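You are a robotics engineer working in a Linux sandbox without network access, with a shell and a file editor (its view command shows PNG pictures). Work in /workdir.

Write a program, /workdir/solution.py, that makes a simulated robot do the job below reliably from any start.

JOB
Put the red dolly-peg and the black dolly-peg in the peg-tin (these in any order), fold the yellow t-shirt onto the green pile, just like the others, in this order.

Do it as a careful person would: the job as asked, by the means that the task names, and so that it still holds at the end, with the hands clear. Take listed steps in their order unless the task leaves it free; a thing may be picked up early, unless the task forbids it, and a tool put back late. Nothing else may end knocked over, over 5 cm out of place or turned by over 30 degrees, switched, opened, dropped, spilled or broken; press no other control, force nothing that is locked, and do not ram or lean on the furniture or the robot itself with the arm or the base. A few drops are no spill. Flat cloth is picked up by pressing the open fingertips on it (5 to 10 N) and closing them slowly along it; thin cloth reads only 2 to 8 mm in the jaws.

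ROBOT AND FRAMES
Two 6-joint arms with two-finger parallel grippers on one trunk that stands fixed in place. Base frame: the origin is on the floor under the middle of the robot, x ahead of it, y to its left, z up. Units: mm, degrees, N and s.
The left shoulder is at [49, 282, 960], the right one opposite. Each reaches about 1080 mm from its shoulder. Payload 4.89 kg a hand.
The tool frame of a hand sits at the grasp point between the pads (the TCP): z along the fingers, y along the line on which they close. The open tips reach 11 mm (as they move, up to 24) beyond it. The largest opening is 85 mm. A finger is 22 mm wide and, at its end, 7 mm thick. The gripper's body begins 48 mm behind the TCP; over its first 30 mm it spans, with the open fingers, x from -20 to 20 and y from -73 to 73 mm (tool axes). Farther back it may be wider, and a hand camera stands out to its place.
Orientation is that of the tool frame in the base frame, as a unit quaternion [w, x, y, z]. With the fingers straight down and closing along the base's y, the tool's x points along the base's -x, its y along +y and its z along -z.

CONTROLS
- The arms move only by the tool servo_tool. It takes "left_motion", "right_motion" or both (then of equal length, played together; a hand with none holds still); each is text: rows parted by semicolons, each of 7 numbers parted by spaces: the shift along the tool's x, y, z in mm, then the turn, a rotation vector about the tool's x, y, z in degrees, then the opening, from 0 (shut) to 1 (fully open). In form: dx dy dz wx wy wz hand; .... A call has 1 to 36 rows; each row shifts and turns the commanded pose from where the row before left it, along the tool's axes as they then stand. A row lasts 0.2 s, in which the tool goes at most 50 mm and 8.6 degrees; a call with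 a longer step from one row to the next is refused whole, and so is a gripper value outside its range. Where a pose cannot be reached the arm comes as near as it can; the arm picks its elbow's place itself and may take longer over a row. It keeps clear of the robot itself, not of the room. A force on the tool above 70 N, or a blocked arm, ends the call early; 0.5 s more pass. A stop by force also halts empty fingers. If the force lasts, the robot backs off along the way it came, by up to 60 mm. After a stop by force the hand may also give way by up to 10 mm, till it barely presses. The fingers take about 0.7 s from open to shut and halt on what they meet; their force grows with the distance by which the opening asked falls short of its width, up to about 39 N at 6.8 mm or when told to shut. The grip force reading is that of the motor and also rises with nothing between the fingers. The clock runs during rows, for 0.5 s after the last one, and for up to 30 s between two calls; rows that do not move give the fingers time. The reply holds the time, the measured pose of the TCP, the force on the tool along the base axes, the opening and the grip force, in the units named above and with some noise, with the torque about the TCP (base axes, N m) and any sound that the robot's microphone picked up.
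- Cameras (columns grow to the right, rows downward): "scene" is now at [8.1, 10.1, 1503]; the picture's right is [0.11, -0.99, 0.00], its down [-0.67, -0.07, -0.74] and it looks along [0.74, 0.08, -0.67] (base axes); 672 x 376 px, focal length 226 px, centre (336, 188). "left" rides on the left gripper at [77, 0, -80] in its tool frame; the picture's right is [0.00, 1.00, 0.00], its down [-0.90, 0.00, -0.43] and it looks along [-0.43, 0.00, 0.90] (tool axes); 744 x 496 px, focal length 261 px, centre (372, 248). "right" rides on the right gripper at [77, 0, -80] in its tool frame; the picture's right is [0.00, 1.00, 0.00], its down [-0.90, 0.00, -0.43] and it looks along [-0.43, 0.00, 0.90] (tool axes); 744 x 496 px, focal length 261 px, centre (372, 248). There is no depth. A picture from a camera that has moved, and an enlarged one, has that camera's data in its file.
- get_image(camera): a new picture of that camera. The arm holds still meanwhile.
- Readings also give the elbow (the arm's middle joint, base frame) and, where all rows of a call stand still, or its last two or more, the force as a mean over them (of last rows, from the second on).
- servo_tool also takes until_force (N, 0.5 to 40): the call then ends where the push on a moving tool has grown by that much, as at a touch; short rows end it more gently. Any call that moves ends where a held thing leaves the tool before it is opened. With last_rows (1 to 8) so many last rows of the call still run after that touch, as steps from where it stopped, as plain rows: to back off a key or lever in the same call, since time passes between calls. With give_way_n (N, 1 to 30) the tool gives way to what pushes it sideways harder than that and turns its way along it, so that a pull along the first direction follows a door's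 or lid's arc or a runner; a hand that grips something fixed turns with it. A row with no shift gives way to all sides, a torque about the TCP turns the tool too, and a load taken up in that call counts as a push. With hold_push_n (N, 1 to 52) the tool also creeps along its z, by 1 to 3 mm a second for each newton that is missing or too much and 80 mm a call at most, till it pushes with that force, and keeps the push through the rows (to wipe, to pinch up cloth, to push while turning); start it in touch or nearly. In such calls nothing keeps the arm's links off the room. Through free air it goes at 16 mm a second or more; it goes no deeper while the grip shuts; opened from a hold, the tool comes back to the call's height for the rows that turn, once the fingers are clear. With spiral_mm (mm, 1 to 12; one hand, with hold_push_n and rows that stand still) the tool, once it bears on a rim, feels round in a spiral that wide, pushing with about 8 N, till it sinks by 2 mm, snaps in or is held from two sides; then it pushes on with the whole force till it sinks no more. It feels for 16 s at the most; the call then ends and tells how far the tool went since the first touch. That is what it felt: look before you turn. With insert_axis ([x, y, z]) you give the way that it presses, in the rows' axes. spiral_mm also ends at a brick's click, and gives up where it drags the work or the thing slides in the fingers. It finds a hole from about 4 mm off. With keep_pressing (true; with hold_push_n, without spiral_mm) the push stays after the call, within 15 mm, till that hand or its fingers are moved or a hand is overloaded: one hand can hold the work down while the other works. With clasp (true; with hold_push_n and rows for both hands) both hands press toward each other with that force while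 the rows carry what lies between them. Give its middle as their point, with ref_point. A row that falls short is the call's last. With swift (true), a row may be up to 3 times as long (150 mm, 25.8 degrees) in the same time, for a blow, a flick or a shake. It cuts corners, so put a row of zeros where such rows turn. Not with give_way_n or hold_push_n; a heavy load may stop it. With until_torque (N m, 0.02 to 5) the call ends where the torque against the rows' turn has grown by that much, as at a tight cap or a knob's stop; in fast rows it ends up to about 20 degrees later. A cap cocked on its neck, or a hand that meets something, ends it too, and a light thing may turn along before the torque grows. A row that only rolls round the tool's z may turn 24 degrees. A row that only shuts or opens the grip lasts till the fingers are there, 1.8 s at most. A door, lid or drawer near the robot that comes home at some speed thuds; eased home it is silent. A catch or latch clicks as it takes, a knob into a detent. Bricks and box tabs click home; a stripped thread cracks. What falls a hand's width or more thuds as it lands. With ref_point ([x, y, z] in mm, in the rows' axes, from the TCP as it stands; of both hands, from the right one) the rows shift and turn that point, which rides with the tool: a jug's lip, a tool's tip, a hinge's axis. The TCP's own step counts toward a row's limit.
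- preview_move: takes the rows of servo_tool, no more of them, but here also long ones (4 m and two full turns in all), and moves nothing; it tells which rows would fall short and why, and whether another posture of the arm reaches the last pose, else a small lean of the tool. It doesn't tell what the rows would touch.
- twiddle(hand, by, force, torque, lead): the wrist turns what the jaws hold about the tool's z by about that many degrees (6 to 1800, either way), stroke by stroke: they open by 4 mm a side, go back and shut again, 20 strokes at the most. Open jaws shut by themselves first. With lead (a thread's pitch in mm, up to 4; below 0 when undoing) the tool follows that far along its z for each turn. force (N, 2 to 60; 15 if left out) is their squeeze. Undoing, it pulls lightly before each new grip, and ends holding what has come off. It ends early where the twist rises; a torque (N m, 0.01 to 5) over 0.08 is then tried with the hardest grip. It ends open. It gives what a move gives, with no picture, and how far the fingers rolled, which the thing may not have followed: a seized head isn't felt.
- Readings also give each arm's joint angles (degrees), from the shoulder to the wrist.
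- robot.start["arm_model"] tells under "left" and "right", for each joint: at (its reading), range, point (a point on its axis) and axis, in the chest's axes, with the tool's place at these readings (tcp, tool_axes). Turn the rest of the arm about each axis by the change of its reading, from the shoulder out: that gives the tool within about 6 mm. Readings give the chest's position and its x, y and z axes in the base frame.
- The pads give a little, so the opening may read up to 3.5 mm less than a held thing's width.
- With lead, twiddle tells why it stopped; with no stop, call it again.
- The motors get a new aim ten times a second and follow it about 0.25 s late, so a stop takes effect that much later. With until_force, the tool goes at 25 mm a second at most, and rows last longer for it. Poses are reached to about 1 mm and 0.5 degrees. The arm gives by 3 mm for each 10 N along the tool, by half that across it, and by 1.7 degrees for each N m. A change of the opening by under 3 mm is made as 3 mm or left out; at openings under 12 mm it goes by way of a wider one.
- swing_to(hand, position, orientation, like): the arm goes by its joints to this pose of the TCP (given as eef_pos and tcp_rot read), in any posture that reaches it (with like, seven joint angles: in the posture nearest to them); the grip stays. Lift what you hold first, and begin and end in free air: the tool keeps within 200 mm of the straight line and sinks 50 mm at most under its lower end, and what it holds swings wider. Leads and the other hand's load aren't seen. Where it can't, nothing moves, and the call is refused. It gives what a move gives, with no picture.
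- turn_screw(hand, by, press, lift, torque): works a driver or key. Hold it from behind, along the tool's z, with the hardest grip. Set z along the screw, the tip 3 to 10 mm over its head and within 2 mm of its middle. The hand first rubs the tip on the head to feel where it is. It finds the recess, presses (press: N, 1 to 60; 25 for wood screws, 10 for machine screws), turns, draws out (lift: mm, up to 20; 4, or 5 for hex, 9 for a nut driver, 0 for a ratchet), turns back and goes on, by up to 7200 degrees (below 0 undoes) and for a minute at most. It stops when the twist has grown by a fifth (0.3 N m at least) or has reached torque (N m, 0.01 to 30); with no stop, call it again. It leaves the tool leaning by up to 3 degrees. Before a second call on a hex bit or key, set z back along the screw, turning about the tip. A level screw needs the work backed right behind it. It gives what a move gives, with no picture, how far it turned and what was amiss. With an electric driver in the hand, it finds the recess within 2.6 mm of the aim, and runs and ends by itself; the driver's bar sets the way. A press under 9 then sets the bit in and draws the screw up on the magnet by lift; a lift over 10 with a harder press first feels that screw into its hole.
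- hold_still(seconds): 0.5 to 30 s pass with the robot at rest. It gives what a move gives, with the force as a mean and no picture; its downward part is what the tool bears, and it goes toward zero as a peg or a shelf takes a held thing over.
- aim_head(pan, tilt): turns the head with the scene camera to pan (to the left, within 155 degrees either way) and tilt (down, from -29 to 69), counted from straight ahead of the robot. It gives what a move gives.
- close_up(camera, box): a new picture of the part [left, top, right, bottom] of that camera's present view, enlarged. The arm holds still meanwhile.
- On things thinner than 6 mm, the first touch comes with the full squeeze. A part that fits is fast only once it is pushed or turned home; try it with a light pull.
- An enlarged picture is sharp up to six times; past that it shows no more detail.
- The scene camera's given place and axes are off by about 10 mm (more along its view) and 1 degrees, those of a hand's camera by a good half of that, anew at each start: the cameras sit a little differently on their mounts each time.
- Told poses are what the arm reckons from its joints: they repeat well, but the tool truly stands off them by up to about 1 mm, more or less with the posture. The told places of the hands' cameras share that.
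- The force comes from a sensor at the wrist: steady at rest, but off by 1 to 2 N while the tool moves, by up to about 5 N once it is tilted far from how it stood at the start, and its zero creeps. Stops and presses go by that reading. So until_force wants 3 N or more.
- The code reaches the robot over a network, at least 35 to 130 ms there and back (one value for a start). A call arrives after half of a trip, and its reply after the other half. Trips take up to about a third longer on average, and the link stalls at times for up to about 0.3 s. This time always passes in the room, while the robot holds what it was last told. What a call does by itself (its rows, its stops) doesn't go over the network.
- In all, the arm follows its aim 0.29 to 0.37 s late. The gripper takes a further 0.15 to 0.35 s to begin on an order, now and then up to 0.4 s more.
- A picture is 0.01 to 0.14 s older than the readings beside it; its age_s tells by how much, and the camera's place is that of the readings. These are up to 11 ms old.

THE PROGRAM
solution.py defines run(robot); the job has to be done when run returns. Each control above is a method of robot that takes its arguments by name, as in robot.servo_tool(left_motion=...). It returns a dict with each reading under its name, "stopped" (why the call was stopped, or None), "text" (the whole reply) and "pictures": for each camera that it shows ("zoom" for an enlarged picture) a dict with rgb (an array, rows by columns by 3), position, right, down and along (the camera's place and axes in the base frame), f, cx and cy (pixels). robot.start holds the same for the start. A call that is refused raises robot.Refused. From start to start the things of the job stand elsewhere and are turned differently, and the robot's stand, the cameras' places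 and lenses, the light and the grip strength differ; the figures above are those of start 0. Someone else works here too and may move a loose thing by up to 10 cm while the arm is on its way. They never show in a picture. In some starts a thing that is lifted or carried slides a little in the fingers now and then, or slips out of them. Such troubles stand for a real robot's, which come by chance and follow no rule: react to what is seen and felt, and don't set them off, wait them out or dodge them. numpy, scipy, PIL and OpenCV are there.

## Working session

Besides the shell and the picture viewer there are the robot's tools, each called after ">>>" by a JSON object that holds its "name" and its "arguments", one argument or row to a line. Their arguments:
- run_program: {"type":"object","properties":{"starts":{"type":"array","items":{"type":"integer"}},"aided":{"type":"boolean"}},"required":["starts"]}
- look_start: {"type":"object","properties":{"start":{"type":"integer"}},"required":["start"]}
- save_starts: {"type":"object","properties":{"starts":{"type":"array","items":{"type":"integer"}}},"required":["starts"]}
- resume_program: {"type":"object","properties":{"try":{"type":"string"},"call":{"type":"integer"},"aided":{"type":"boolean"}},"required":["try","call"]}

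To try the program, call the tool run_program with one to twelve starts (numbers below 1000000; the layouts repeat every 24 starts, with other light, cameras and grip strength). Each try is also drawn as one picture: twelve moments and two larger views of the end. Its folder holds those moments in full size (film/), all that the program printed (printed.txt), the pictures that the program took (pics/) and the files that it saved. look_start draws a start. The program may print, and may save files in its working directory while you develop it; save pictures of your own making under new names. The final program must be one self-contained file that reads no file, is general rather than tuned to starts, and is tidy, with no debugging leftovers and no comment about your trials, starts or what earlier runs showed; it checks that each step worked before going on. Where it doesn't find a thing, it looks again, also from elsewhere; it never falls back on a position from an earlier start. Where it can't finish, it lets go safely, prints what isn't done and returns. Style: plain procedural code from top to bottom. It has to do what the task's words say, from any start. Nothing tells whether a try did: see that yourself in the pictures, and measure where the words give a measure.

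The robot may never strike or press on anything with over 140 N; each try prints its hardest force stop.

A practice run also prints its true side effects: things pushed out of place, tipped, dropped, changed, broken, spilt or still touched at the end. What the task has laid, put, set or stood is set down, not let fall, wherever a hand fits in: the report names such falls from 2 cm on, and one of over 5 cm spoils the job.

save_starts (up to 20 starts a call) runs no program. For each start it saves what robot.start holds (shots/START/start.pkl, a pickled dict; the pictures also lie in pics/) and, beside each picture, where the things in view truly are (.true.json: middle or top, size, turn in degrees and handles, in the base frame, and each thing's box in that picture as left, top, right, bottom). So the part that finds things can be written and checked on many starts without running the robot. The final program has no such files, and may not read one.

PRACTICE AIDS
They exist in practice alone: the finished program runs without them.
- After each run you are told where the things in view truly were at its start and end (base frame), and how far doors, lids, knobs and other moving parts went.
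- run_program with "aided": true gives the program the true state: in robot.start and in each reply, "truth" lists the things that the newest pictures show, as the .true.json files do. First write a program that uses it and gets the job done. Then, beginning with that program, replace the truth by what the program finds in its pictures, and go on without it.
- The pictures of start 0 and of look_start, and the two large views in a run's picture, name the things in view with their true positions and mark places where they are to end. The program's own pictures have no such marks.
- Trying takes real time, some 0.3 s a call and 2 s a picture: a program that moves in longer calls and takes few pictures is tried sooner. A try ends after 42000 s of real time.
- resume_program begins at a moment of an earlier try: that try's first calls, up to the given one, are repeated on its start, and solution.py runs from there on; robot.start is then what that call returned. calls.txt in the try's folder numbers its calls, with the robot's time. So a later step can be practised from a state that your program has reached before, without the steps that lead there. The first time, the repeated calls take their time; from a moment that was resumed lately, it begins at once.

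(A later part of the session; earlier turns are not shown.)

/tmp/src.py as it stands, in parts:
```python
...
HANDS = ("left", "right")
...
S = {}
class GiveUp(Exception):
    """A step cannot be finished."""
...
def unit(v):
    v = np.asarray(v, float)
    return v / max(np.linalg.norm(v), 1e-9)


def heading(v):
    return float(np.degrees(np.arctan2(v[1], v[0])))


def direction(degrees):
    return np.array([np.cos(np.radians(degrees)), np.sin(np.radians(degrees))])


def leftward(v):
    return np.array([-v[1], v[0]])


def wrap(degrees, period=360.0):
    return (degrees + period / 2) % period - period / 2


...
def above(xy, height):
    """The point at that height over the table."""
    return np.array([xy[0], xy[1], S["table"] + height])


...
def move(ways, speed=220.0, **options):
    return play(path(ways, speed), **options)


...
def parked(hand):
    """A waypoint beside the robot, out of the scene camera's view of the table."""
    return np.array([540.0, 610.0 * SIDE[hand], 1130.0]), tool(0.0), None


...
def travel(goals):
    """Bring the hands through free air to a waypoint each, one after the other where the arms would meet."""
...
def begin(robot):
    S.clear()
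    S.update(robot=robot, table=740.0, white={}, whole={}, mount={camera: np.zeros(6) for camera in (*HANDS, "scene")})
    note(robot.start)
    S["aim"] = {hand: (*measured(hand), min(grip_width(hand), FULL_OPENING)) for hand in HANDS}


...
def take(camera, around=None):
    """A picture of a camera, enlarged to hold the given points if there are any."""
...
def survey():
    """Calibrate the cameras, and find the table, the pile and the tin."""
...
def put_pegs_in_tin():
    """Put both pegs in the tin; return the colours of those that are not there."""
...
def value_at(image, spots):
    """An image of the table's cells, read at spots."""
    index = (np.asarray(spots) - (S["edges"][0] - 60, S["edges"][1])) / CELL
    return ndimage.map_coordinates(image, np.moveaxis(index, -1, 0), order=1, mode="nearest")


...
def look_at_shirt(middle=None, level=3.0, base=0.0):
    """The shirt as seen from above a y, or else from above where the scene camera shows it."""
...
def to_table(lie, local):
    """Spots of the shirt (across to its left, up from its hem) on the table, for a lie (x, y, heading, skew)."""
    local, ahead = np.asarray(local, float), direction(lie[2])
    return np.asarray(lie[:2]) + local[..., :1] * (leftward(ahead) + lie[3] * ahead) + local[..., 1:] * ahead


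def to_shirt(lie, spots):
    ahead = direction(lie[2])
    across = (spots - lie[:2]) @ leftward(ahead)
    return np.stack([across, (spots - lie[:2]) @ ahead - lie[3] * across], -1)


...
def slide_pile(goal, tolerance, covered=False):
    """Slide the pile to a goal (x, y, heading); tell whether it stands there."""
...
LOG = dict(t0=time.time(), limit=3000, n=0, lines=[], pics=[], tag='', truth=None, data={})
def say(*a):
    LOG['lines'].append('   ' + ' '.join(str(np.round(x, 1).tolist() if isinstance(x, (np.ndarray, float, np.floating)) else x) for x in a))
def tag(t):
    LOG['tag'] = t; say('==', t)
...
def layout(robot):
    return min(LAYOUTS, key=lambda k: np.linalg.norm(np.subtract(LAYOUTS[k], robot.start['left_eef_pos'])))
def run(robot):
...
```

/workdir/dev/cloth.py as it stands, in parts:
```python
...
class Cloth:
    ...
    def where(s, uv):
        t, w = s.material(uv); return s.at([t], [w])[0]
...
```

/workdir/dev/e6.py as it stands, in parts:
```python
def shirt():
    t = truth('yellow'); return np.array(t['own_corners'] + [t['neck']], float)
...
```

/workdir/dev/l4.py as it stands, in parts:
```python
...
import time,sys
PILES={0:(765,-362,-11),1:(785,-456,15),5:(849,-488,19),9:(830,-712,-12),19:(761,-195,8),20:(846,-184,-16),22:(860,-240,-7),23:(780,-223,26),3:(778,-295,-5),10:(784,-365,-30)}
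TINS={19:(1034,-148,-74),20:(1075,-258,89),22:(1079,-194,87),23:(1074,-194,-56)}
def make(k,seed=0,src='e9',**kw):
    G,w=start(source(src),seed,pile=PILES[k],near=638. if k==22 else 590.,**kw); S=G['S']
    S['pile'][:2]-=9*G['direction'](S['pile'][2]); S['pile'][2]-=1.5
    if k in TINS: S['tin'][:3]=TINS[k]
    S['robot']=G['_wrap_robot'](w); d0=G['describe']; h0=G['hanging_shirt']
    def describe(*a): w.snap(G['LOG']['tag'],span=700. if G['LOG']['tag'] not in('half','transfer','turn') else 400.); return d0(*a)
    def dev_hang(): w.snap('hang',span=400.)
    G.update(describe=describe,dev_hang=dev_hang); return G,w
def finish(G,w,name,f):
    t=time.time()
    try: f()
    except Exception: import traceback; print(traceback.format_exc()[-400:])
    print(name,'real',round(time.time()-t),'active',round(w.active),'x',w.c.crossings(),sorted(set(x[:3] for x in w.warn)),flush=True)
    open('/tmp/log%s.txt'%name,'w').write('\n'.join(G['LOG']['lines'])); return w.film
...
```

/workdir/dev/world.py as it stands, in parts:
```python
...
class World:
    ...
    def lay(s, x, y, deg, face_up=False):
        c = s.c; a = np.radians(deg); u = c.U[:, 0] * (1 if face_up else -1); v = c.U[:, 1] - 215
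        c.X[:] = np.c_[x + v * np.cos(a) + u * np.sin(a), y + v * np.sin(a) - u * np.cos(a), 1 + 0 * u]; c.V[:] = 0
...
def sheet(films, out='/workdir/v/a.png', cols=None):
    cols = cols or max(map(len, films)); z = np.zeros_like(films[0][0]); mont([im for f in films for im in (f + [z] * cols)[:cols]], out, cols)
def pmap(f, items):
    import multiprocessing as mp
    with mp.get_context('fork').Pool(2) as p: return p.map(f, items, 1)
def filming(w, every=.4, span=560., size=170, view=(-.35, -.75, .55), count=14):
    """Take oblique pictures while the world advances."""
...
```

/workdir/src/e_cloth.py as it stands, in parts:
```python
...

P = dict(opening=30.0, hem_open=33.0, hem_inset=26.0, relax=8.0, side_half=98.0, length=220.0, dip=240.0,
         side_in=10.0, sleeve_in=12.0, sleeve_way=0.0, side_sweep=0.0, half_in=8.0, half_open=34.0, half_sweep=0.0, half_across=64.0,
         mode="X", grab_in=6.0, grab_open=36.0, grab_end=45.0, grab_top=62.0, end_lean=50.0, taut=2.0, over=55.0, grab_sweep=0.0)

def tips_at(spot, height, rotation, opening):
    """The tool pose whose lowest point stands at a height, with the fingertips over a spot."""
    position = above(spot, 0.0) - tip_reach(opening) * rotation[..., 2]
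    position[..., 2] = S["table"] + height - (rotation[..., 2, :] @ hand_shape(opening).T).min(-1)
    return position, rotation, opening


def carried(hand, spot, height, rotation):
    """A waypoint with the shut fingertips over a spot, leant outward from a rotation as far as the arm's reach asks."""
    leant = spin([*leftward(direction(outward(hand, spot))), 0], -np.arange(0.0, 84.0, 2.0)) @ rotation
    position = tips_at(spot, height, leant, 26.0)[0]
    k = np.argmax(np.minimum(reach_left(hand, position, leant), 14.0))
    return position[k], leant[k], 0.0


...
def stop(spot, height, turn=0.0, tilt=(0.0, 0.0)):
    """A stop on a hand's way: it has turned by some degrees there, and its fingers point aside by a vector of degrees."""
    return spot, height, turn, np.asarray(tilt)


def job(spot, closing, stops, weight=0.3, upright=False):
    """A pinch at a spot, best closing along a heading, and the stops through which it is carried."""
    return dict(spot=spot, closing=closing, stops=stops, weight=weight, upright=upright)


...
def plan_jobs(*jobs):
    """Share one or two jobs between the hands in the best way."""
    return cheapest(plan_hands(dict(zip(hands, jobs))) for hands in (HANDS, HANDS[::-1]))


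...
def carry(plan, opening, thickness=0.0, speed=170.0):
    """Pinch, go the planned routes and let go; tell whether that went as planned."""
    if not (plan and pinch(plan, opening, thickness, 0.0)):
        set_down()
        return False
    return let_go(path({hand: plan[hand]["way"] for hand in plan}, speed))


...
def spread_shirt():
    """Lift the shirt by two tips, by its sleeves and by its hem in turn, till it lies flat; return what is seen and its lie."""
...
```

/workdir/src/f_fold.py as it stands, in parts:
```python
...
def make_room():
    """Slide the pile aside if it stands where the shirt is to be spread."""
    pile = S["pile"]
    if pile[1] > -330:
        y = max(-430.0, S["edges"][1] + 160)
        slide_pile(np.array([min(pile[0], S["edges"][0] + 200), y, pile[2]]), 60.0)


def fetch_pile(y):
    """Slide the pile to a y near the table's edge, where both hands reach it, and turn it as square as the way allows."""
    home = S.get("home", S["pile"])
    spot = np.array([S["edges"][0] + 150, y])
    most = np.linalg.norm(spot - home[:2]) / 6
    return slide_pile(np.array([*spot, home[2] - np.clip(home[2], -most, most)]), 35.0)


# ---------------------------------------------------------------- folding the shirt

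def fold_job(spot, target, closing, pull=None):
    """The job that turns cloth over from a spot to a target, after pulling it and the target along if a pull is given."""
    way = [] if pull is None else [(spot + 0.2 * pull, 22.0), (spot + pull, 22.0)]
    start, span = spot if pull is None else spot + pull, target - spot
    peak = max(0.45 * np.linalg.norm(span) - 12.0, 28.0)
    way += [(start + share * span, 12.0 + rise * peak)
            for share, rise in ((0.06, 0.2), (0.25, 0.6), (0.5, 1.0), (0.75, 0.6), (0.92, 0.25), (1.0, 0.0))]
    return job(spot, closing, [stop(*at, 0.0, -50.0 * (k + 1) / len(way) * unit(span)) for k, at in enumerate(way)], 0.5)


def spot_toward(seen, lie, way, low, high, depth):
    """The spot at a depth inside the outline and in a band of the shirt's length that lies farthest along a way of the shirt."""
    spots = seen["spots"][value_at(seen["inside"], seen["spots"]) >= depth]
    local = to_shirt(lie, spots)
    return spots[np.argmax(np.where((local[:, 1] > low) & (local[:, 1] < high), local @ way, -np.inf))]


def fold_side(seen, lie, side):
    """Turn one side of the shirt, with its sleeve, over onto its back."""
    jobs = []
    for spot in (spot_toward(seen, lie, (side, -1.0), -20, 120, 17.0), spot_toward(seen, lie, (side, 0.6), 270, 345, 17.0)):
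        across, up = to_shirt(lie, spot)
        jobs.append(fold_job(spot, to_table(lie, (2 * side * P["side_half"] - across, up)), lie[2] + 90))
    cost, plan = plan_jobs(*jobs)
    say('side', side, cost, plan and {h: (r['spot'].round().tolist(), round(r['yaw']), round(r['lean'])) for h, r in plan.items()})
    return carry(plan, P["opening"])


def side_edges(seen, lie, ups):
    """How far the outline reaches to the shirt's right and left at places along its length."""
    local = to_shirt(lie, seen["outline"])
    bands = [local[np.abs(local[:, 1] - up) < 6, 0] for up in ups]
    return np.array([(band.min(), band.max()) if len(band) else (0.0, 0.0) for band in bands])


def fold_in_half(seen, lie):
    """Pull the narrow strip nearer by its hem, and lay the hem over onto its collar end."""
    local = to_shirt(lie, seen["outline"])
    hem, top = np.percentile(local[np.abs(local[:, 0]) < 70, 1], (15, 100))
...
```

View /workdir/v/a.png

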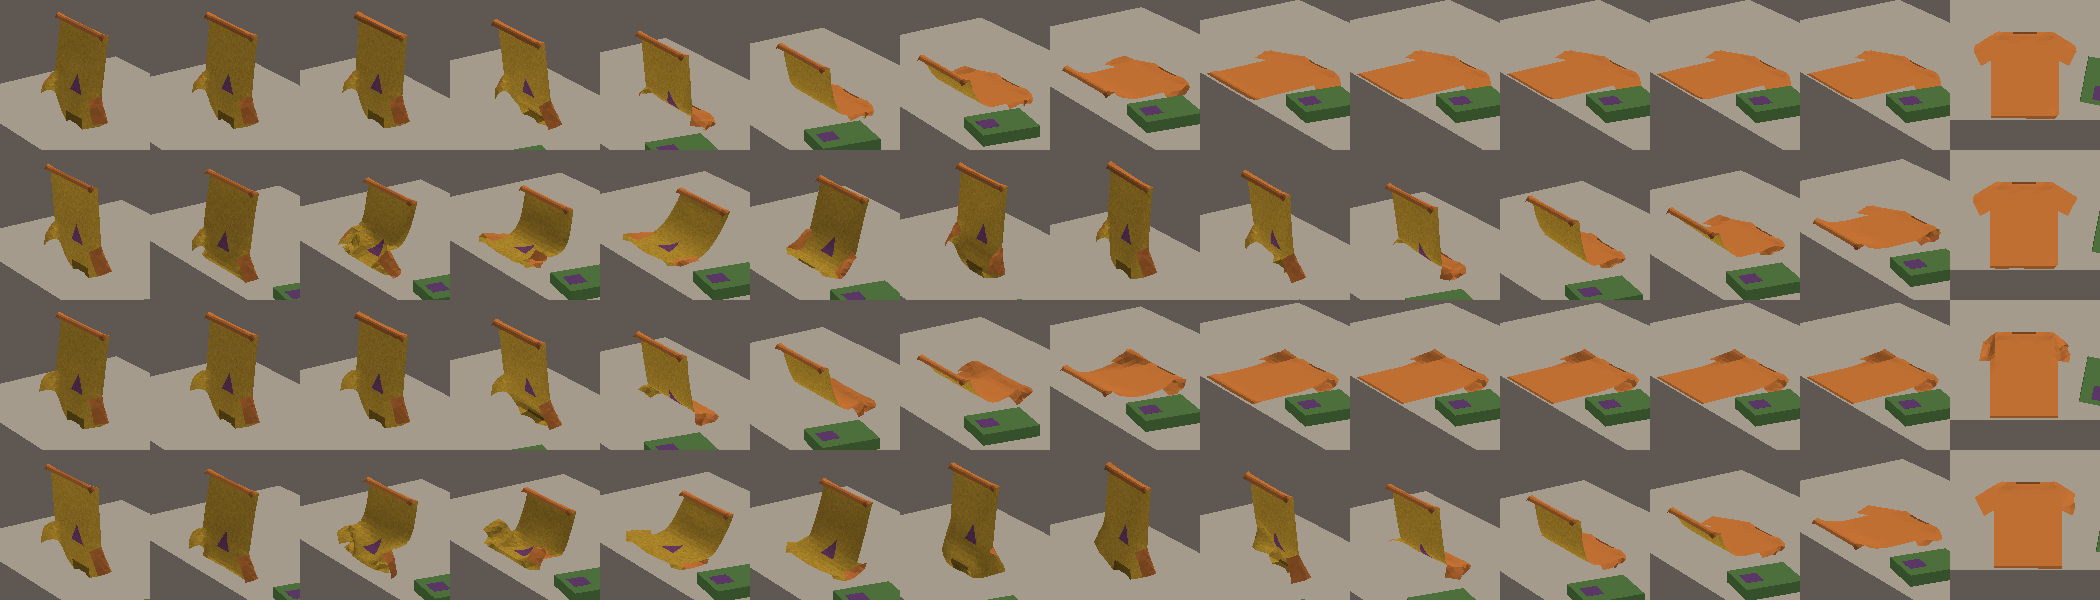

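```bash
cd /workdir && python3 - <<'EOF'
s=open('src/f_fold.py').read()
head=s[:s.index('# ---------------------------------------------------------------- folding the shirt')]
new='''# ---------------------------------------------------------------- folding the shirt

def fold_job(spot, target, closing, pull=None):
    """The job that turns cloth over from a spot to a target, after pulling it and the target along if a pull is given."""
    way = [] if pull is None else [(spot + 0.2 * pull, 22.0), (spot + pull, 22.0)]
    start, span = spot if pull is None else spot + pull, target - spot
    peak = max(0.45 * np.linalg.norm(span) - 12.0, 28.0)
    way += [(start + share * span, 12.0 + rise * peak)
            for share, rise in ((0.06, 0.2), (0.25, 0.6), (0.5, 1.0), (0.75, 0.6), (0.92, 0.25), (1.0, 0.0))]
    return job(spot, closing, [stop(*at, 0.0, -50.0 * (k + 1) / len(way) * unit(span)) for k, at in enumerate(way)], 0.5)


def sweep(plan, way, height):
    """Brush with shut fingertips along a way over the spots where the hands let go."""
    ends = {hand: plan[hand]["way"][-1] for hand in plan}
    spots = {hand: (ends[hand][0] + 22.0 * ends[hand][1][:, 2])[:2] for hand in plan}
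    move({hand: [carried(hand, spots[hand] + along * way, height + rise, ends[hand][1])
                 for along, rise in ((-40, 40), (-40, 4), (-20, 0), (35, 0), (50, 45))] for hand in plan}, 130.0)


def spot_toward(seen, lie, way, low, high, depth):
    """The spot at a depth inside the outline and in a band of the shirt's length that lies farthest along a way of the shirt."""
    spots = seen["spots"][value_at(seen["inside"], seen["spots"]) >= depth]
    local = to_shirt(lie, spots)
    return spots[np.argmax(np.where((local[:, 1] > low) & (local[:, 1] < high), local @ way, -np.inf))]


def side_edges(seen, lie, ups):
    """How far the outline reaches to the shirt's right and left at places along its length."""
    local = to_shirt(lie, seen["outline"])
    bands = [local[np.abs(local[:, 1] - up) < 6, 0] for up in ups]
    return np.array([(band.min(), band.max()) if len(band) else (0.0, 0.0) for band in bands])


def fold_side(seen, lie, side):
    """Turn one side of the shirt, with its sleeve, over onto its back; tell whether the hands did that as planned."""
    jobs = []
    for spot in (spot_toward(seen, lie, (side, 0.0), P["side_up"] - 2, P["side_up"] + 2, P["side_in"]),
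                 spot_toward(seen, lie, (side, 0.0), P["sleeve_up"] - 6, P["sleeve_up"] + 6, P["sleeve_in"])):
        across, up = to_shirt(lie, spot)
        jobs.append(fold_job(spot, to_table(lie, (2 * side * P["side_half"] - across, up)), lie[2] + 90))
    cost, plan = plan_jobs(*jobs)
    say('side', side, cost, plan and {h: (to_shirt(lie, r['spot']).round().tolist(), round(r['yaw']), round(r['lean'])) for h, r in plan.items()})
    done = carry(plan, P["opening"])
    if done and P["side_sweep"]:
        sweep(plan, -side * leftward(direction(lie[2])), P["side_sweep"])
    return done


def fold_in_half(seen, lie):
    """Pull the narrow strip nearer by its hem and lay the hem over onto its collar end; tell whether the hands did that."""
    local = to_shirt(lie, seen["outline"])
    hem, top = np.percentile(local[np.abs(local[:, 0]) < 70, 1], (15, 100))
    near, far = side_edges(seen, lie, (hem + 35, top - 70)).mean(1)
    back = (to_table(lie, (far, top - P["length"]))[0] - S["edges"][0] - 60.0) / direction(lie[2])[0]
    jobs = []
    for across in (-P["half_across"], P["half_across"]):
        up = np.max(local[(np.abs(local[:, 0] - near - across) < 10) & (local[:, 1] < 100), 1], initial=hem) + P["half_in"]
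        target = to_table(lie, (far + across, 2 * (top - P["length"] - P["half_round"]) - up))
        jobs.append(fold_job(to_table(lie, (near + across, up)), target, lie[2], -back * direction(lie[2])))
    cost, plan = plan_jobs(*jobs)
    say('half', hem, top, near, far, back, cost, plan and {h: (to_shirt(lie, r['spot']).round().tolist(), round(r['yaw']), round(r['lean'])) for h, r in plan.items()})
    done = carry(plan, P["half_open"], 1.5)
    if done and P["half_sweep"]:
        sweep(plan, direction(lie[2]), P["half_sweep"])
    return done


def measure_packet(seen, turn):
    """The lie of a folded shirt whose heading is about the given one: (x, y of its fold, heading, 0, length, width)."""
    for _ in range(2):
        lie = np.array([*seen["middle"], turn, 0.0])
        ups = np.arange(-70.0, 61.0, 10.0)
        edges = side_edges(seen, lie, ups)
        slope, centre = np.polyfit(ups, edges.mean(1), 1)
        turn += np.degrees(np.arctan(slope))
    local = to_shirt(lie, seen["outline"]) - (centre, 0.0)
    start = np.median(local[(np.abs(local[:, 0]) < 60) & (local[:, 1] < 0), 1])
    return np.array([*to_table(lie, (centre, start)), turn, 0.0, local[:, 1].max() - start, np.diff(edges).mean()])


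def plan_turning_over(seen, packet):
    """Plan to lift the packet by its right edge, to carry it across the pile and to draw it back down onto it, face up."""
    pile, (length, width) = S["pile"], packet[4:6]
    goal = np.array([*(pile[:2] + (P["shift"] - length / 2) * direction(pile[2])), pile[2], 0.0])
    ups = np.array([P["grab_end"], length - P["grab_top"]])
    local = np.c_[side_edges(seen, packet, ups)[:, 0] + P["grab_in"], ups]
    starts, ends = to_table(packet, local), to_table(goal, local * (-1.0, 1.0))
    out, ahead = -leftward(direction(packet[2])), leftward(direction(pile[2]))
    start, end = starts.mean(0), ends.mean(0) - P["short"] * ahead
    turn = wrap(pile[2] - packet[2] + P["twist"])
    hang, base = width - P["grab_in"] - 6.0, pile[5] + 2.0
    top, over = hang + pile[5] + 25.0, end - (hang + P["over"]) * ahead
    if P["mode"] == "X":
        lifted = start - 0.35 * hang * out
        way = [(start - 0.02 * hang * out, 30.0, 0.0, 0.0), (start - 0.2 * hang * out, 0.5 * hang, 0.0, 0.0)]
        way += [(lifted + share * (over - lifted), top, share, 0.0) for share in (0.0, 0.25, 0.5, 0.75, 1.0)]
    else:
        over = end - (hang + P["low_over"]) * ahead
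        way = [(start, 30.0, 0.0, 0.0)]
        way += [(start + share * (over - start), base + rise, share, 0.0)
                for share, rise in ((0.1, 35.0), (0.3, 60.0), (0.55, 80.0), (0.8, 0.6 * hang), (0.93, 0.7 * hang), (1.0, hang - P["low_drop"]))]
    way += [(end - (hang - 5.0) * ahead, base + hang - 35.0, 1.0, 0.0)]
    way += [(end - (hang - (hang - 30.0) * np.cos(angle)) * ahead, base + 8.0 + 0.85 * (hang - 30.0) * np.sin(angle), 1.0, np.cos(angle))
            for angle in np.radians((68.0, 48.0, 28.0, 10.0))]
    way += [(end, base + 3.0, 1.0, 1.0)]
    jobs = []
    for spot in starts:
        arm, far = heading(spot - start), np.linalg.norm(spot - start) + P["taut"]
        jobs.append(job(spot, heading(out), [stop(at + far * direction(arm + share * turn), height, share * turn,
                                                  -lean * P["end_lean"] * ahead) for at, height, share, lean in way], 1.0))
    cost, plan = plan_jobs(*jobs)
    say('relay', packet, goal, turn, local, cost, plan and {h: (r['spot'].round().tolist(), round(r['yaw']), round(r['lean'])) for h, r in plan.items()})
    return plan


def fold_on_table():
    """Spread the shirt face down, and fold its sides and its hem over; return what is then seen and the packet, or None."""
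    tag('heap')
    seen, lie = spread_shirt()
    LOG['data']['lie'] = lie
    for side in (1, -1):
        tag('side%d' % side)
        done = fold_side(seen, lie, side)
        seen = look_at_shirt(seen["middle"][1], 8.0)
        edge = side * side_edges(seen, lie, np.arange(50, 371, 40))[:, int(side > 0)]
        say(done, edge)
        if np.abs(edge - 91.0).max() > P["check"] * 18.0:
            return None
    tag('half')
    done = fold_in_half(seen, lie)
    seen = look_at_shirt(seen["middle"][1], 14.0)
    packet = measure_packet(seen, lie[2])
    say('packet', done, packet)
    print('half', packet[4:].round(), end='; ')
    return (seen, packet) if (np.abs(packet[4:] - (226.0, 182.0)) < P["check"] * 18.0).all() else None


def lies_neatly():
    """Whether the shirt lies face up on the pile, about as large as the others and flush with them."""
    pile = S["pile"]
    seen = look_at_shirt(pile[1], 14.0, pile[5] + 2.0)
    local = to_shirt([*pile[:3], 0.0], seen["outline"])
    packet = measure_packet(seen, pile[2])
    say('final', to_shirt([*pile[:3], 0.0], packet[:2]), packet[2] - pile[2], packet[4:], local.min(0), local.max(0), len(seen["print"]))
    print('on pile', local.min(0).round(), local.max(0).round(), round(wrap(packet[2] - pile[2])))
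    take('scene', [above(S['pile'][:2] + (x, y), 40.0) for x in (-170, 170) for y in (-170, 170)])
    return True


def fold_onto_pile():
    """Fold the shirt and lay it on the pile, from the beginning again where a step goes wrong."""
    for _ in range(P["attempts"]):
        tag('room')
        make_room()
        folded = fold_on_table()
        if folded is None:
            continue
        seen, packet = folded
        tag('fetch')
        fetch_pile(packet[1] - 250.0)
        tag('transfer')
        carry(plan_turning_over(seen, packet), P["grab_open"], 2.0, P["speed"])
        if lies_neatly():
            return
    raise GiveUp("the shirt could not be folded neatly")
'''
open('src/f_fold.py','w').write(head+new)
s=open('src/e_cloth.py').read()
old=s[s.index('P = dict('):s.index('def tips_at')]
s=s.replace(old,'''P = dict(opening=30.0, hem_open=33.0, hem_inset=26.0, relax=8.0, side_half=99.0, length=220.0, dip=240.0, attempts=1, check=2.0,
         side_in=9.0, side_up=32.0, sleeve_in=10.0, sleeve_up=305.0, side_sweep=0.0,
         half_in=7.0, half_open=34.0, half_sweep=0.0, half_across=64.0, half_round=15.0,
         mode="X", grab_in=6.0, grab_open=36.0, grab_end=45.0, grab_top=62.0, end_lean=50.0, taut=2.0, over=55.0, shift=9.0,
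         short=8.0, twist=2.0, speed=150.0, low_over=50.0, low_drop=45.0)


''')
open('src/e_cloth.py','w').write(s)
EOF
cat > dev/e11.py <<'EOF'
def main(robot):
    k = layout(robot); LOG['limit'] = 7000
    P.update(VARIANTS.get(k, {}))
    begin(robot); survey()
    left = put_pegs_in_tin()
    say('edges', np.array(S['edges']), 'tin', S['tin'], 'pile', S['pile'], 'left over', left, P)
    if left: print('left over', left)
    chain()
def chain():
    fold_onto_pile()
VARIANTS = {0: dict(),
 1: dict(dip=290.0, mode='low'),
 2: dict(dip=200.0, side_sweep=7.0, half_sweep=14.0),
 5: dict(dip=290.0, sleeve_up=325.0, grab_end=32.0),
 6: dict(mode='low', sleeve_up=285.0, half_in=2.0, grab_in=2.0, grab_open=34.0),
 7: dict(dip=0.0, side_sweep=7.0, half_sweep=14.0, grab_end=60.0),
 9: dict(dip=290.0, side_in=4.0, sleeve_in=5.0, half_in=3.0, grab_in=2.0, grab_open=34.0, end_lean=65.0),
 13: dict(mode='low', side_sweep=7.0, half_sweep=14.0, speed=230.0),
 16: dict(sleeve_up=325.0, half_in=12.0, half_sweep=12.0, grab_end=60.0),
 19: dict(dip=290.0, side_sweep=5.0, half_sweep=11.0, taut=6.0),
 22: dict(mode='low', grab_end=32.0, low_over=70.0, low_drop=60.0),
 23: dict(sleeve_up=285.0, end_lean=65.0, speed=230.0)}
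EOF
sed -i "s/def make(k,seed=0,src='e9'/def make(k,seed=0,src='e11'/" dev/l4.py
python3 - <<'EOF'
s=open('/workdir/dev/l4.py').read()
s=s.replace("10:(784,-365,-30)}","10:(784,-365,-30),2:(800,-560,10),6:(770,-420,-20),7:(830,-330,25),13:(810,-500,-5),16:(770,-260,15)}").replace("TINS={","TINS={16:(1043,-223,-72),")
open('/workdir/dev/l4.py','w').write(s)
EOF
cat dev/l7.py; time python3 dev/l7.py 0 1 2 6 13 19 22 23 2>&1 | cut -c1-220
```

```text
from l4 import *
def one(k):
    G,w=make(k); G['P'].update(G['VARIANTS'].get(k,{})); S=G['S']; w.lay(900,700,0); w.c.run(.1); G['make_room']()
    w.lay(w.edges[0]+228,G['work_middle'](),np.random.default_rng(k).uniform(-5,5)); w.c.run(.3); G['make_room']=lambda:0
    return finish(G,w,k,G['chain'])
if __name__=='__main__': sheet(pmap(one,[int(a) for a in sys.argv[1:]]))
half [232. 186.]; on pile [ -49. -107.] [ 94. 122.] -1
1 real 23 active 28 x 155 []
half [231. 186.]; on pile [ -96. -115.] [102. 105.] -2
0 real 25 active 30 x 133 []
half [231. 186.]; on pile [ -91. -108.] [98. 98.] 0
2 real 25 active 29 x 246 []
half [231. 186.]; on pile [ -51. -112.] [ 97. 109.] -1
6 real 24 active 28 x 413 []
half [231. 186.]; on pile [ -59. -101.] [105. 109.] -3
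13 real 23 active 26 x 67 []
half [233. 186.]; on pile [ -98. -113.] [ 98. 103.] -2
19 real 25 active 30 x 209 []
half [231. 186.]; on pile [ -51. -113.] [ 93. 106.] 1
22 real 24 active 28 x 117 []
half [233. 185.]; on pile [ -96. -113.] [100. 103.] 2
23 real 23 active 29 x 31 []
real	1m39.650s
user	3m14.736s
sys	0m0.521s
```

View /workdir/v/a.png

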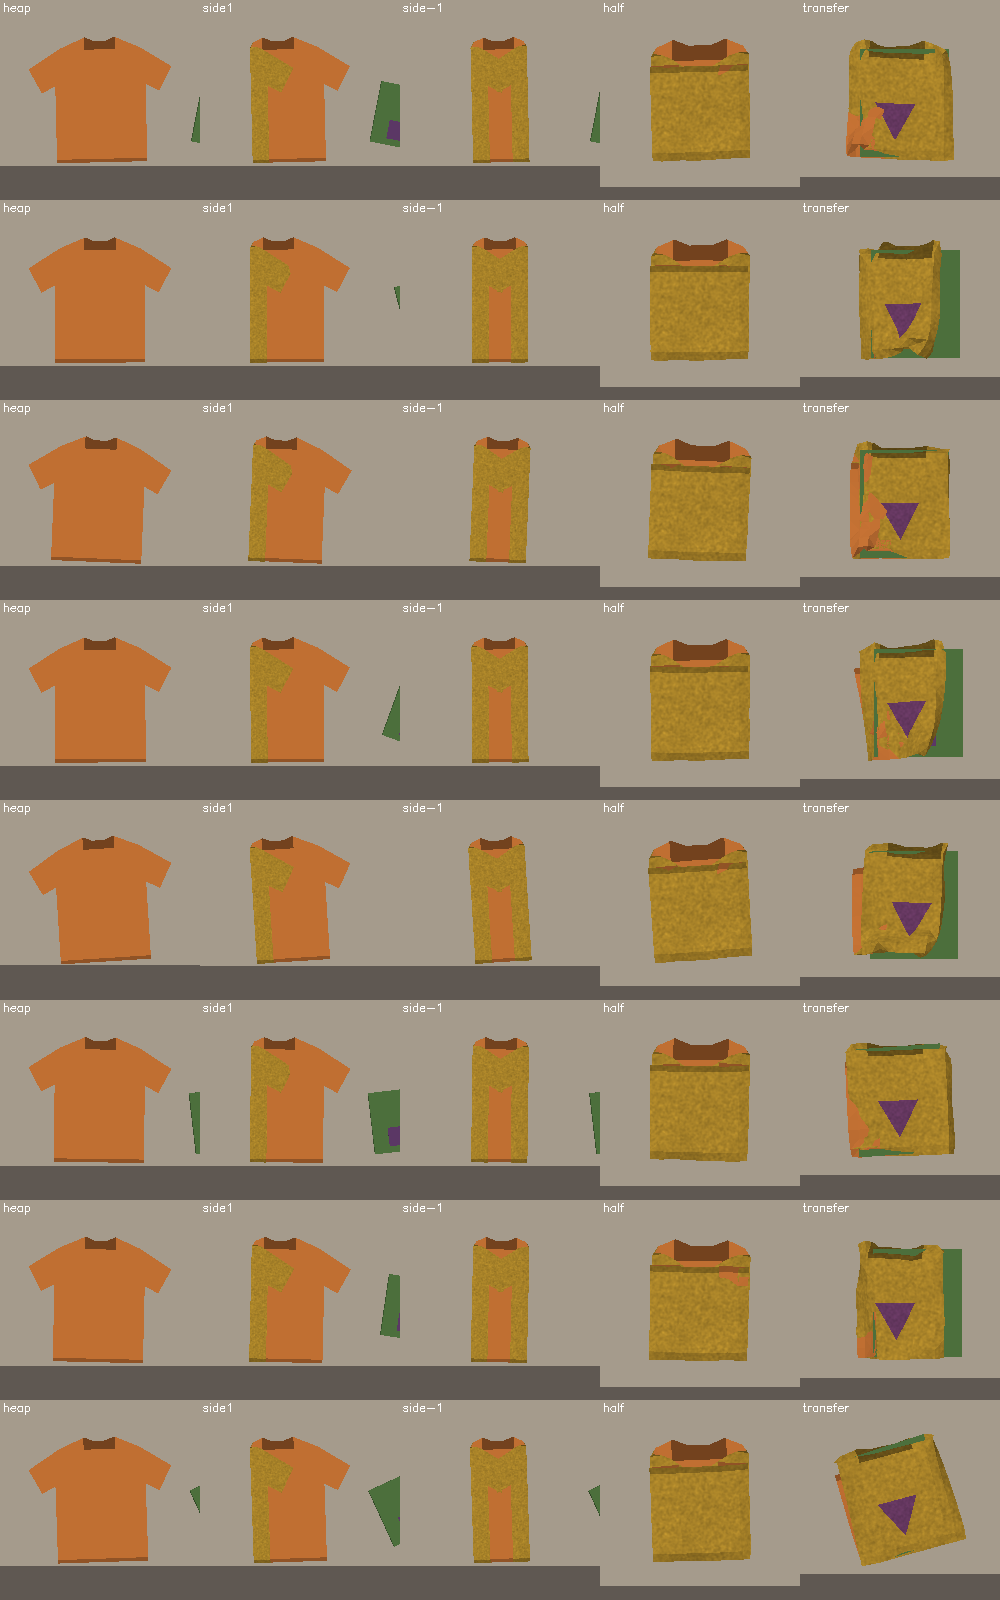

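```bash
cd /workdir && python3 - <<'EOF'
s=open('src/f_fold.py').read()
s=s.replace('''(1.0, hang - P["low_drop"]))]
''','''(1.0, hang - P["low_drop"]))]
        way += [(end - (hang + 22.0) * ahead, base + hang - 8.0, 1.0, 0.0)]
''')
open('src/f_fold.py','w').write(s)
EOF
cat > dev/l9.py <<'EOF'
from l4 import *
def one(a):
    k,kw=a
    G,w=make(k,bend=20.,dt=.0005); G['P'].update(kw); S=G['S']; w.lay(900,700,0); w.c.run(.1); G['make_room']()
    w.lay(w.edges[0]+228,G['work_middle'](),0); w.c.run(.3); G['make_room']=lambda:0
    l0=G['let_go']
    def let_go(*a):
        if G['LOG']['tag']!='transfer': return l0(*a)
        w.film=[]; stop=filming(w,.5,count=12,view=(-1,-.15,.3),size=150,span=330.); r=l0(*a); stop(); return r
    G['let_go']=let_go; s0=w.snap; w.snap=lambda l,span: s0(l,150,span)
    return finish(G,w,k,G['chain'])
if __name__=='__main__': sheet(pmap(one,eval(sys.argv[1])))
EOF
time python3 dev/l9.py "[(0,dict()),(0,dict(mode='low',low_over=80.)),(0,dict(mode='low',low_over=105.)),(0,dict(mode='low',low_over=70.,low_drop=25.))]" 2>&1 | cut -c1-200
```

```text
half [231. 188.]; on pile [-103. -114.] [118. 117.] -8
0 real 33 active 28 x 0 []
half [231. 188.]; on pile [ -67. -105.] [129. 108.] -9
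0 real 33 active 29 x 0 []
half [231. 188.]; on pile [-133. -107.] [107. 102.] 8
0 real 35 active 28 x 173 []
half [231. 188.]; on pile [-112. -111.] [ 97. 108.] 7
0 real 35 active 28 x 138 []
real	1m8.579s
user	2m15.626s
sys	0m0.409s
```

View /workdir/v/a.png

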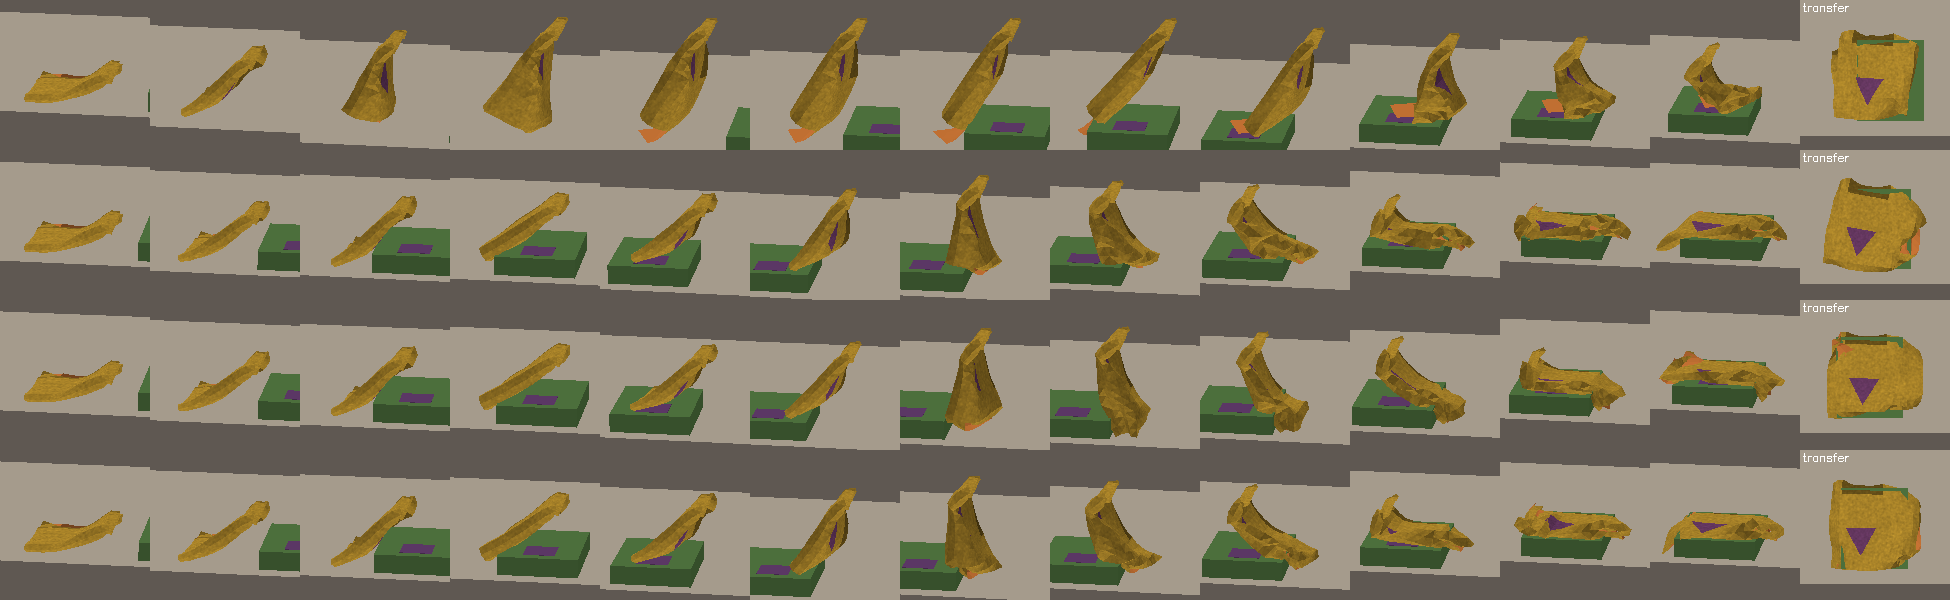

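```bash
cd /workdir && python3 - <<'EOF'
s=open('dev/e11.py').read()
s=s.replace('''    fold_onto_pile()
''','''    fold_onto_pile()
    tag('home'); print(slide_pile(S['home'], 20.0, True), (S['pile'] - S['home'])[:3].round())
    travel({hand: parked(hand) for hand in HANDS}); take('scene', [above(S['pile'][:2] + (x, y), 40.0) for x in (-170, 170) for y in (-170, 170)])
''')
s=s.replace("1: dict(dip=290.0, mode='low')","1: dict(dip=290.0, mode='low', low_over=70.0, low_drop=28.0)")
s=s.replace("6: dict(mode='low',","6: dict(mode='low', low_over=85.0,")
s=s.replace("13: dict(mode='low',","13: dict(")
s=s.replace("low_over=70.0, low_drop=60.0","low_over=60.0, low_drop=20.0")
open('dev/e11.py','w').write(s)
EOF
time python3 dev/l4.py 5 9 16 19 22 23 7 2 2>&1 | cut -c1-220; grep -h "lay\|None" /tmp/log{5,9,16,19,22,23,7,2}.txt | cut -c1-150
```

```text
Traceback (most recent call last):
  File "/workdir/dev/l4.py", line 15, in finish
    try: f()
         ~^^
  File "/tmp/src.py", line 1693, in chain
    fold_onto_pile()
    ~~~~~~~~~~~~~~^^
  File "/tmp/src.py", line 1636, in fold_onto_pile
    raise GiveUp("the shirt could not be folded neatly")
GiveUp: the shirt could not be folded neatly

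9 real 15 active 33 x 0 [('arms', '', 'side1')]
Traceback (most recent call last):
  File "/workdir/dev/l4.py", line 15, in finish
    try: f()
         ~^^
  File "/tmp/src.py", line 1693, in chain
    fold_onto_pile()
    ~~~~~~~~~~~~~~^^
  File "/tmp/src.py", line 1636, in fold_onto_pile
    raise GiveUp("the shirt could not be folded neatly")
GiveUp: the shirt could not be folded neatly

5 real 17 active 35 x 0 [('arms', '', 'side1')]
Traceback (most recent call last):
  File "/workdir/dev/l4.py", line 15, in finish
    try: f()
         ~^^
  File "/tmp/src.py", line 1693, in chain
    fold_onto_pile()
    ~~~~~~~~~~~~~~^^
  File "/tmp/src.py", line 1636, in fold_onto_pile
    raise GiveUp("the shirt could not be folded neatly")
GiveUp: the shirt could not be folded neatly

19 real 13 active 32 x 4 []
Traceback (most recent call last):
  File "/workdir/dev/l4.py", line 15, in finish
    try: f()
         ~^^
  File "/tmp/src.py", line 1693, in chain
    fold_onto_pile()
    ~~~~~~~~~~~~~~^^
  File "/tmp/src.py", line 1636, in fold_onto_pile
    raise GiveUp("the shirt could not be folded neatly")
GiveUp: the shirt could not be folded neatly

22 real 68 active 157 x 0 []
half [234. 184.]; on pile [ -95. -107.] [ 97. 100.] 0
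True [-3.  8.  1.]
16 real 117 active 253 x 649 [('arms', '', 'side1')]
Traceback (most recent call last):
  File "/workdir/dev/l4.py", line 15, in finish
    try: f()
         ~^^
  File "/tmp/src.py", line 1693, in chain
    fold_onto_pile()
    ~~~~~~~~~~~~~~^^
  File "/tmp/src.py", line 1636, in fold_onto_pile
    raise GiveUp("the shirt could not be folded neatly")
GiveUp: the shirt could not be folded neatly

23 real 50 active 123 x 0 []
Traceback (most recent call last):
  File "/workdir/dev/l4.py", line 15, in finish
    try: f()
         ~^^
  File "/tmp/src.py", line 1693, in chain
    fold_onto_pile()
    ~~~~~~~~~~~~~~^^
  File "/tmp/src.py", line 1636, in fold_onto_pile
    raise GiveUp("the shirt could not be folded neatly")
GiveUp: the shirt could not be folded neatly

7 real 18 active 40 x 0 [('arms', '', 'side1')]
Traceback (most recent call last):
  File "/workdir/dev/l4.py", line 15, in finish
    try: f()
         ~^^
  File "/tmp/src.py", line 1693, in chain
    fold_onto_pile()
    ~~~~~~~~~~~~~~^^
  File "/tmp/src.py", line 1636, in fold_onto_pile
    raise GiveUp("the shirt could not be folded neatly")
GiveUp: the shirt could not be folded neatly

2 real 31 active 71 x 0 [('arms', '', 'side1')]
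   lay (array([950.,   0.]), np.float64(0.0)) 496.6 332.5 False
   lay (array([620.,  60.]), np.float64(180.0)) 309.3 334.1 True
   lay (array([950.,   0.]), np.float64(0.0)) 500.7 330.2 False
   lay (array([620.,  60.]), np.float64(180.0)) 309.6 340.0 True
   lay (array([950.,   0.]), np.float64(0.0)) 499.3 325.0 False
   lay (array([620.,  60.]), np.float64(180.0)) 307.8 370.0 True
   lay (array([990.,  90.]), np.float64(0.0)) 389.8 367.0 False
   lay (array([620.,  60.]), np.float64(180.0)) 316.3 288.0 True
   lay (array([950.,   0.]), np.float64(0.0)) 452.0 326.5 False
   lay (array([620.,  60.]), np.float64(180.0)) 343.3 347.6 True
   lay (array([950.,   0.]), np.float64(0.0)) 454.4 326.8 False
   lay (array([620.,  60.]), np.float64(180.0)) 340.7 344.0 True
   lay (array([970., -50.]), np.float64(0.0)) 450.4 351.1 False
   lay (array([620.,  60.]), np.float64(180.0)) 318.9 330.6 True
   lay (array([940.,   0.]), np.float64(0.0)) 445.8 318.5 False
   lay (array([620.,  60.]), np.float64(180.0)) 342.0 344.5 True
   lay (array([970., -50.]), np.float64(0.0)) 453.0 347.1 False
   lay (array([620.,  60.]), np.float64(180.0)) 320.9 327.5 True
   lay (array([940.,   0.]), np.float64(0.0)) 464.4 322.2 False
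   lay (array([620.,  60.]), np.float64(180.0)) 342.5 345.6 True
   lay (array([990.,  90.]), np.float64(0.0)) 378.0 367.1 False
   relay [633.6, 116.2, -12.3, 0.0, 233.8, 184.1] [631.1, -140.8, 0.0, 0.0] 14.3 [[-86.3, 60.0], [-86.8, 171.8]] 220.9 {'left': ([674.0, 19.0], -12, 2
   lay (array([950.,   0.]), np.float64(0.0)) 495.4 332.0 False
   lay (array([620., 110.]), np.float64(180.0)) 309.8 330.4 True
   lay (array([998., -20.]), np.float64(0.0)) 500.3 332.1 False
   lay (array([668.,  60.]), np.float64(180.0)) 309.5 338.8 True
   lay (array([998.,  20.]), np.float64(0.0)) 497.3 333.6 False
   lay (array([668.,  60.]), np.float64(180.0)) 309.8 332.4 True
   lay (array([1018.,  -70.]), np.float64(0.0)) 451.7 351.2 False
   lay (array([668.,  60.]), np.float64(180.0)) 322.2 330.6 True
   lay (array([1018.,  -80.]), np.float64(0.0)) 438.8 346.1 False
   lay (array([668.,  60.]), np.float64(180.0)) 326.6 349.5 True
   lay (array([998.,   0.]), np.float64(0.0)) 385.2 340.6 False
   lay (array([668.,  60.]), np.float64(180.0)) 316.0 322.1 True
   lay (array([1018.,  -80.]), np.float64(0.0)) 440.5 352.8 False
   lay (array([668.,  60.]), np.float64(180.0)) 319.2 352.2 True
   side 1 inf None
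   lay (array([950.,   0.]), np.float64(0.0)) 500.0 331.8 False
   lay (array([620.,  60.]), np.float64(180.0)) 314.9 337.5 True
   lay (array([980.,   0.]), np.float64(0.0)) 417.3 354.4 False
   lay (array([620.,  60.]), np.float64(180.0)) 322.8 324.7 True
   lay (array([970.,   0.]), np.float64(0.0)) 436.8 347.8 False
   lay (array([620.,  60.]), np.float64(180.0)) 325.0 346.9 True
   lay (array([960.,   0.]), np.float64(0.0)) 451.8 342.2 False
   lay (array([620.,  60.]), np.float64(180.0)) 312.9 339.1 True
   lay (array([980.,   0.]), np.float64(0.0)) 419.0 353.8 False
   lay (array([950.        ,  36.19643564]), np.float64(0.0)) 496.6 330.4 False
   lay (array([620.        ,  26.19643564]), np.float64(180.0)) 305.6 331.7 True
   lay (array([990.        ,  -3.80356436]), np.float64(0.0)) 382.0 363.6 False
   lay (array([950.,   0.]), np.float64(0.0)) 496.4 332.4 False
   lay (array([620.,  60.]), np.float64(180.0)) 310.0 330.2 True
   lay (array([970.,   0.]), np.float64(0.0)) 425.5 349.1 False
   lay (array([620.,  60.]), np.float64(180.0)) 319.5 324.6 True
   lay (array([980.,   0.]), np.float64(0.0)) 420.8 357.8 False
real	3m0.604s
user	5m28.568s
sys	0m0.526s
```

View /workdir/v/a.png

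```text
read_image /workdir/v/a.png failed: ret.returncode=1, ret.stderr=b'convert: the picture is 4400x1600 pixels; each side may be at most 4096\n'
```

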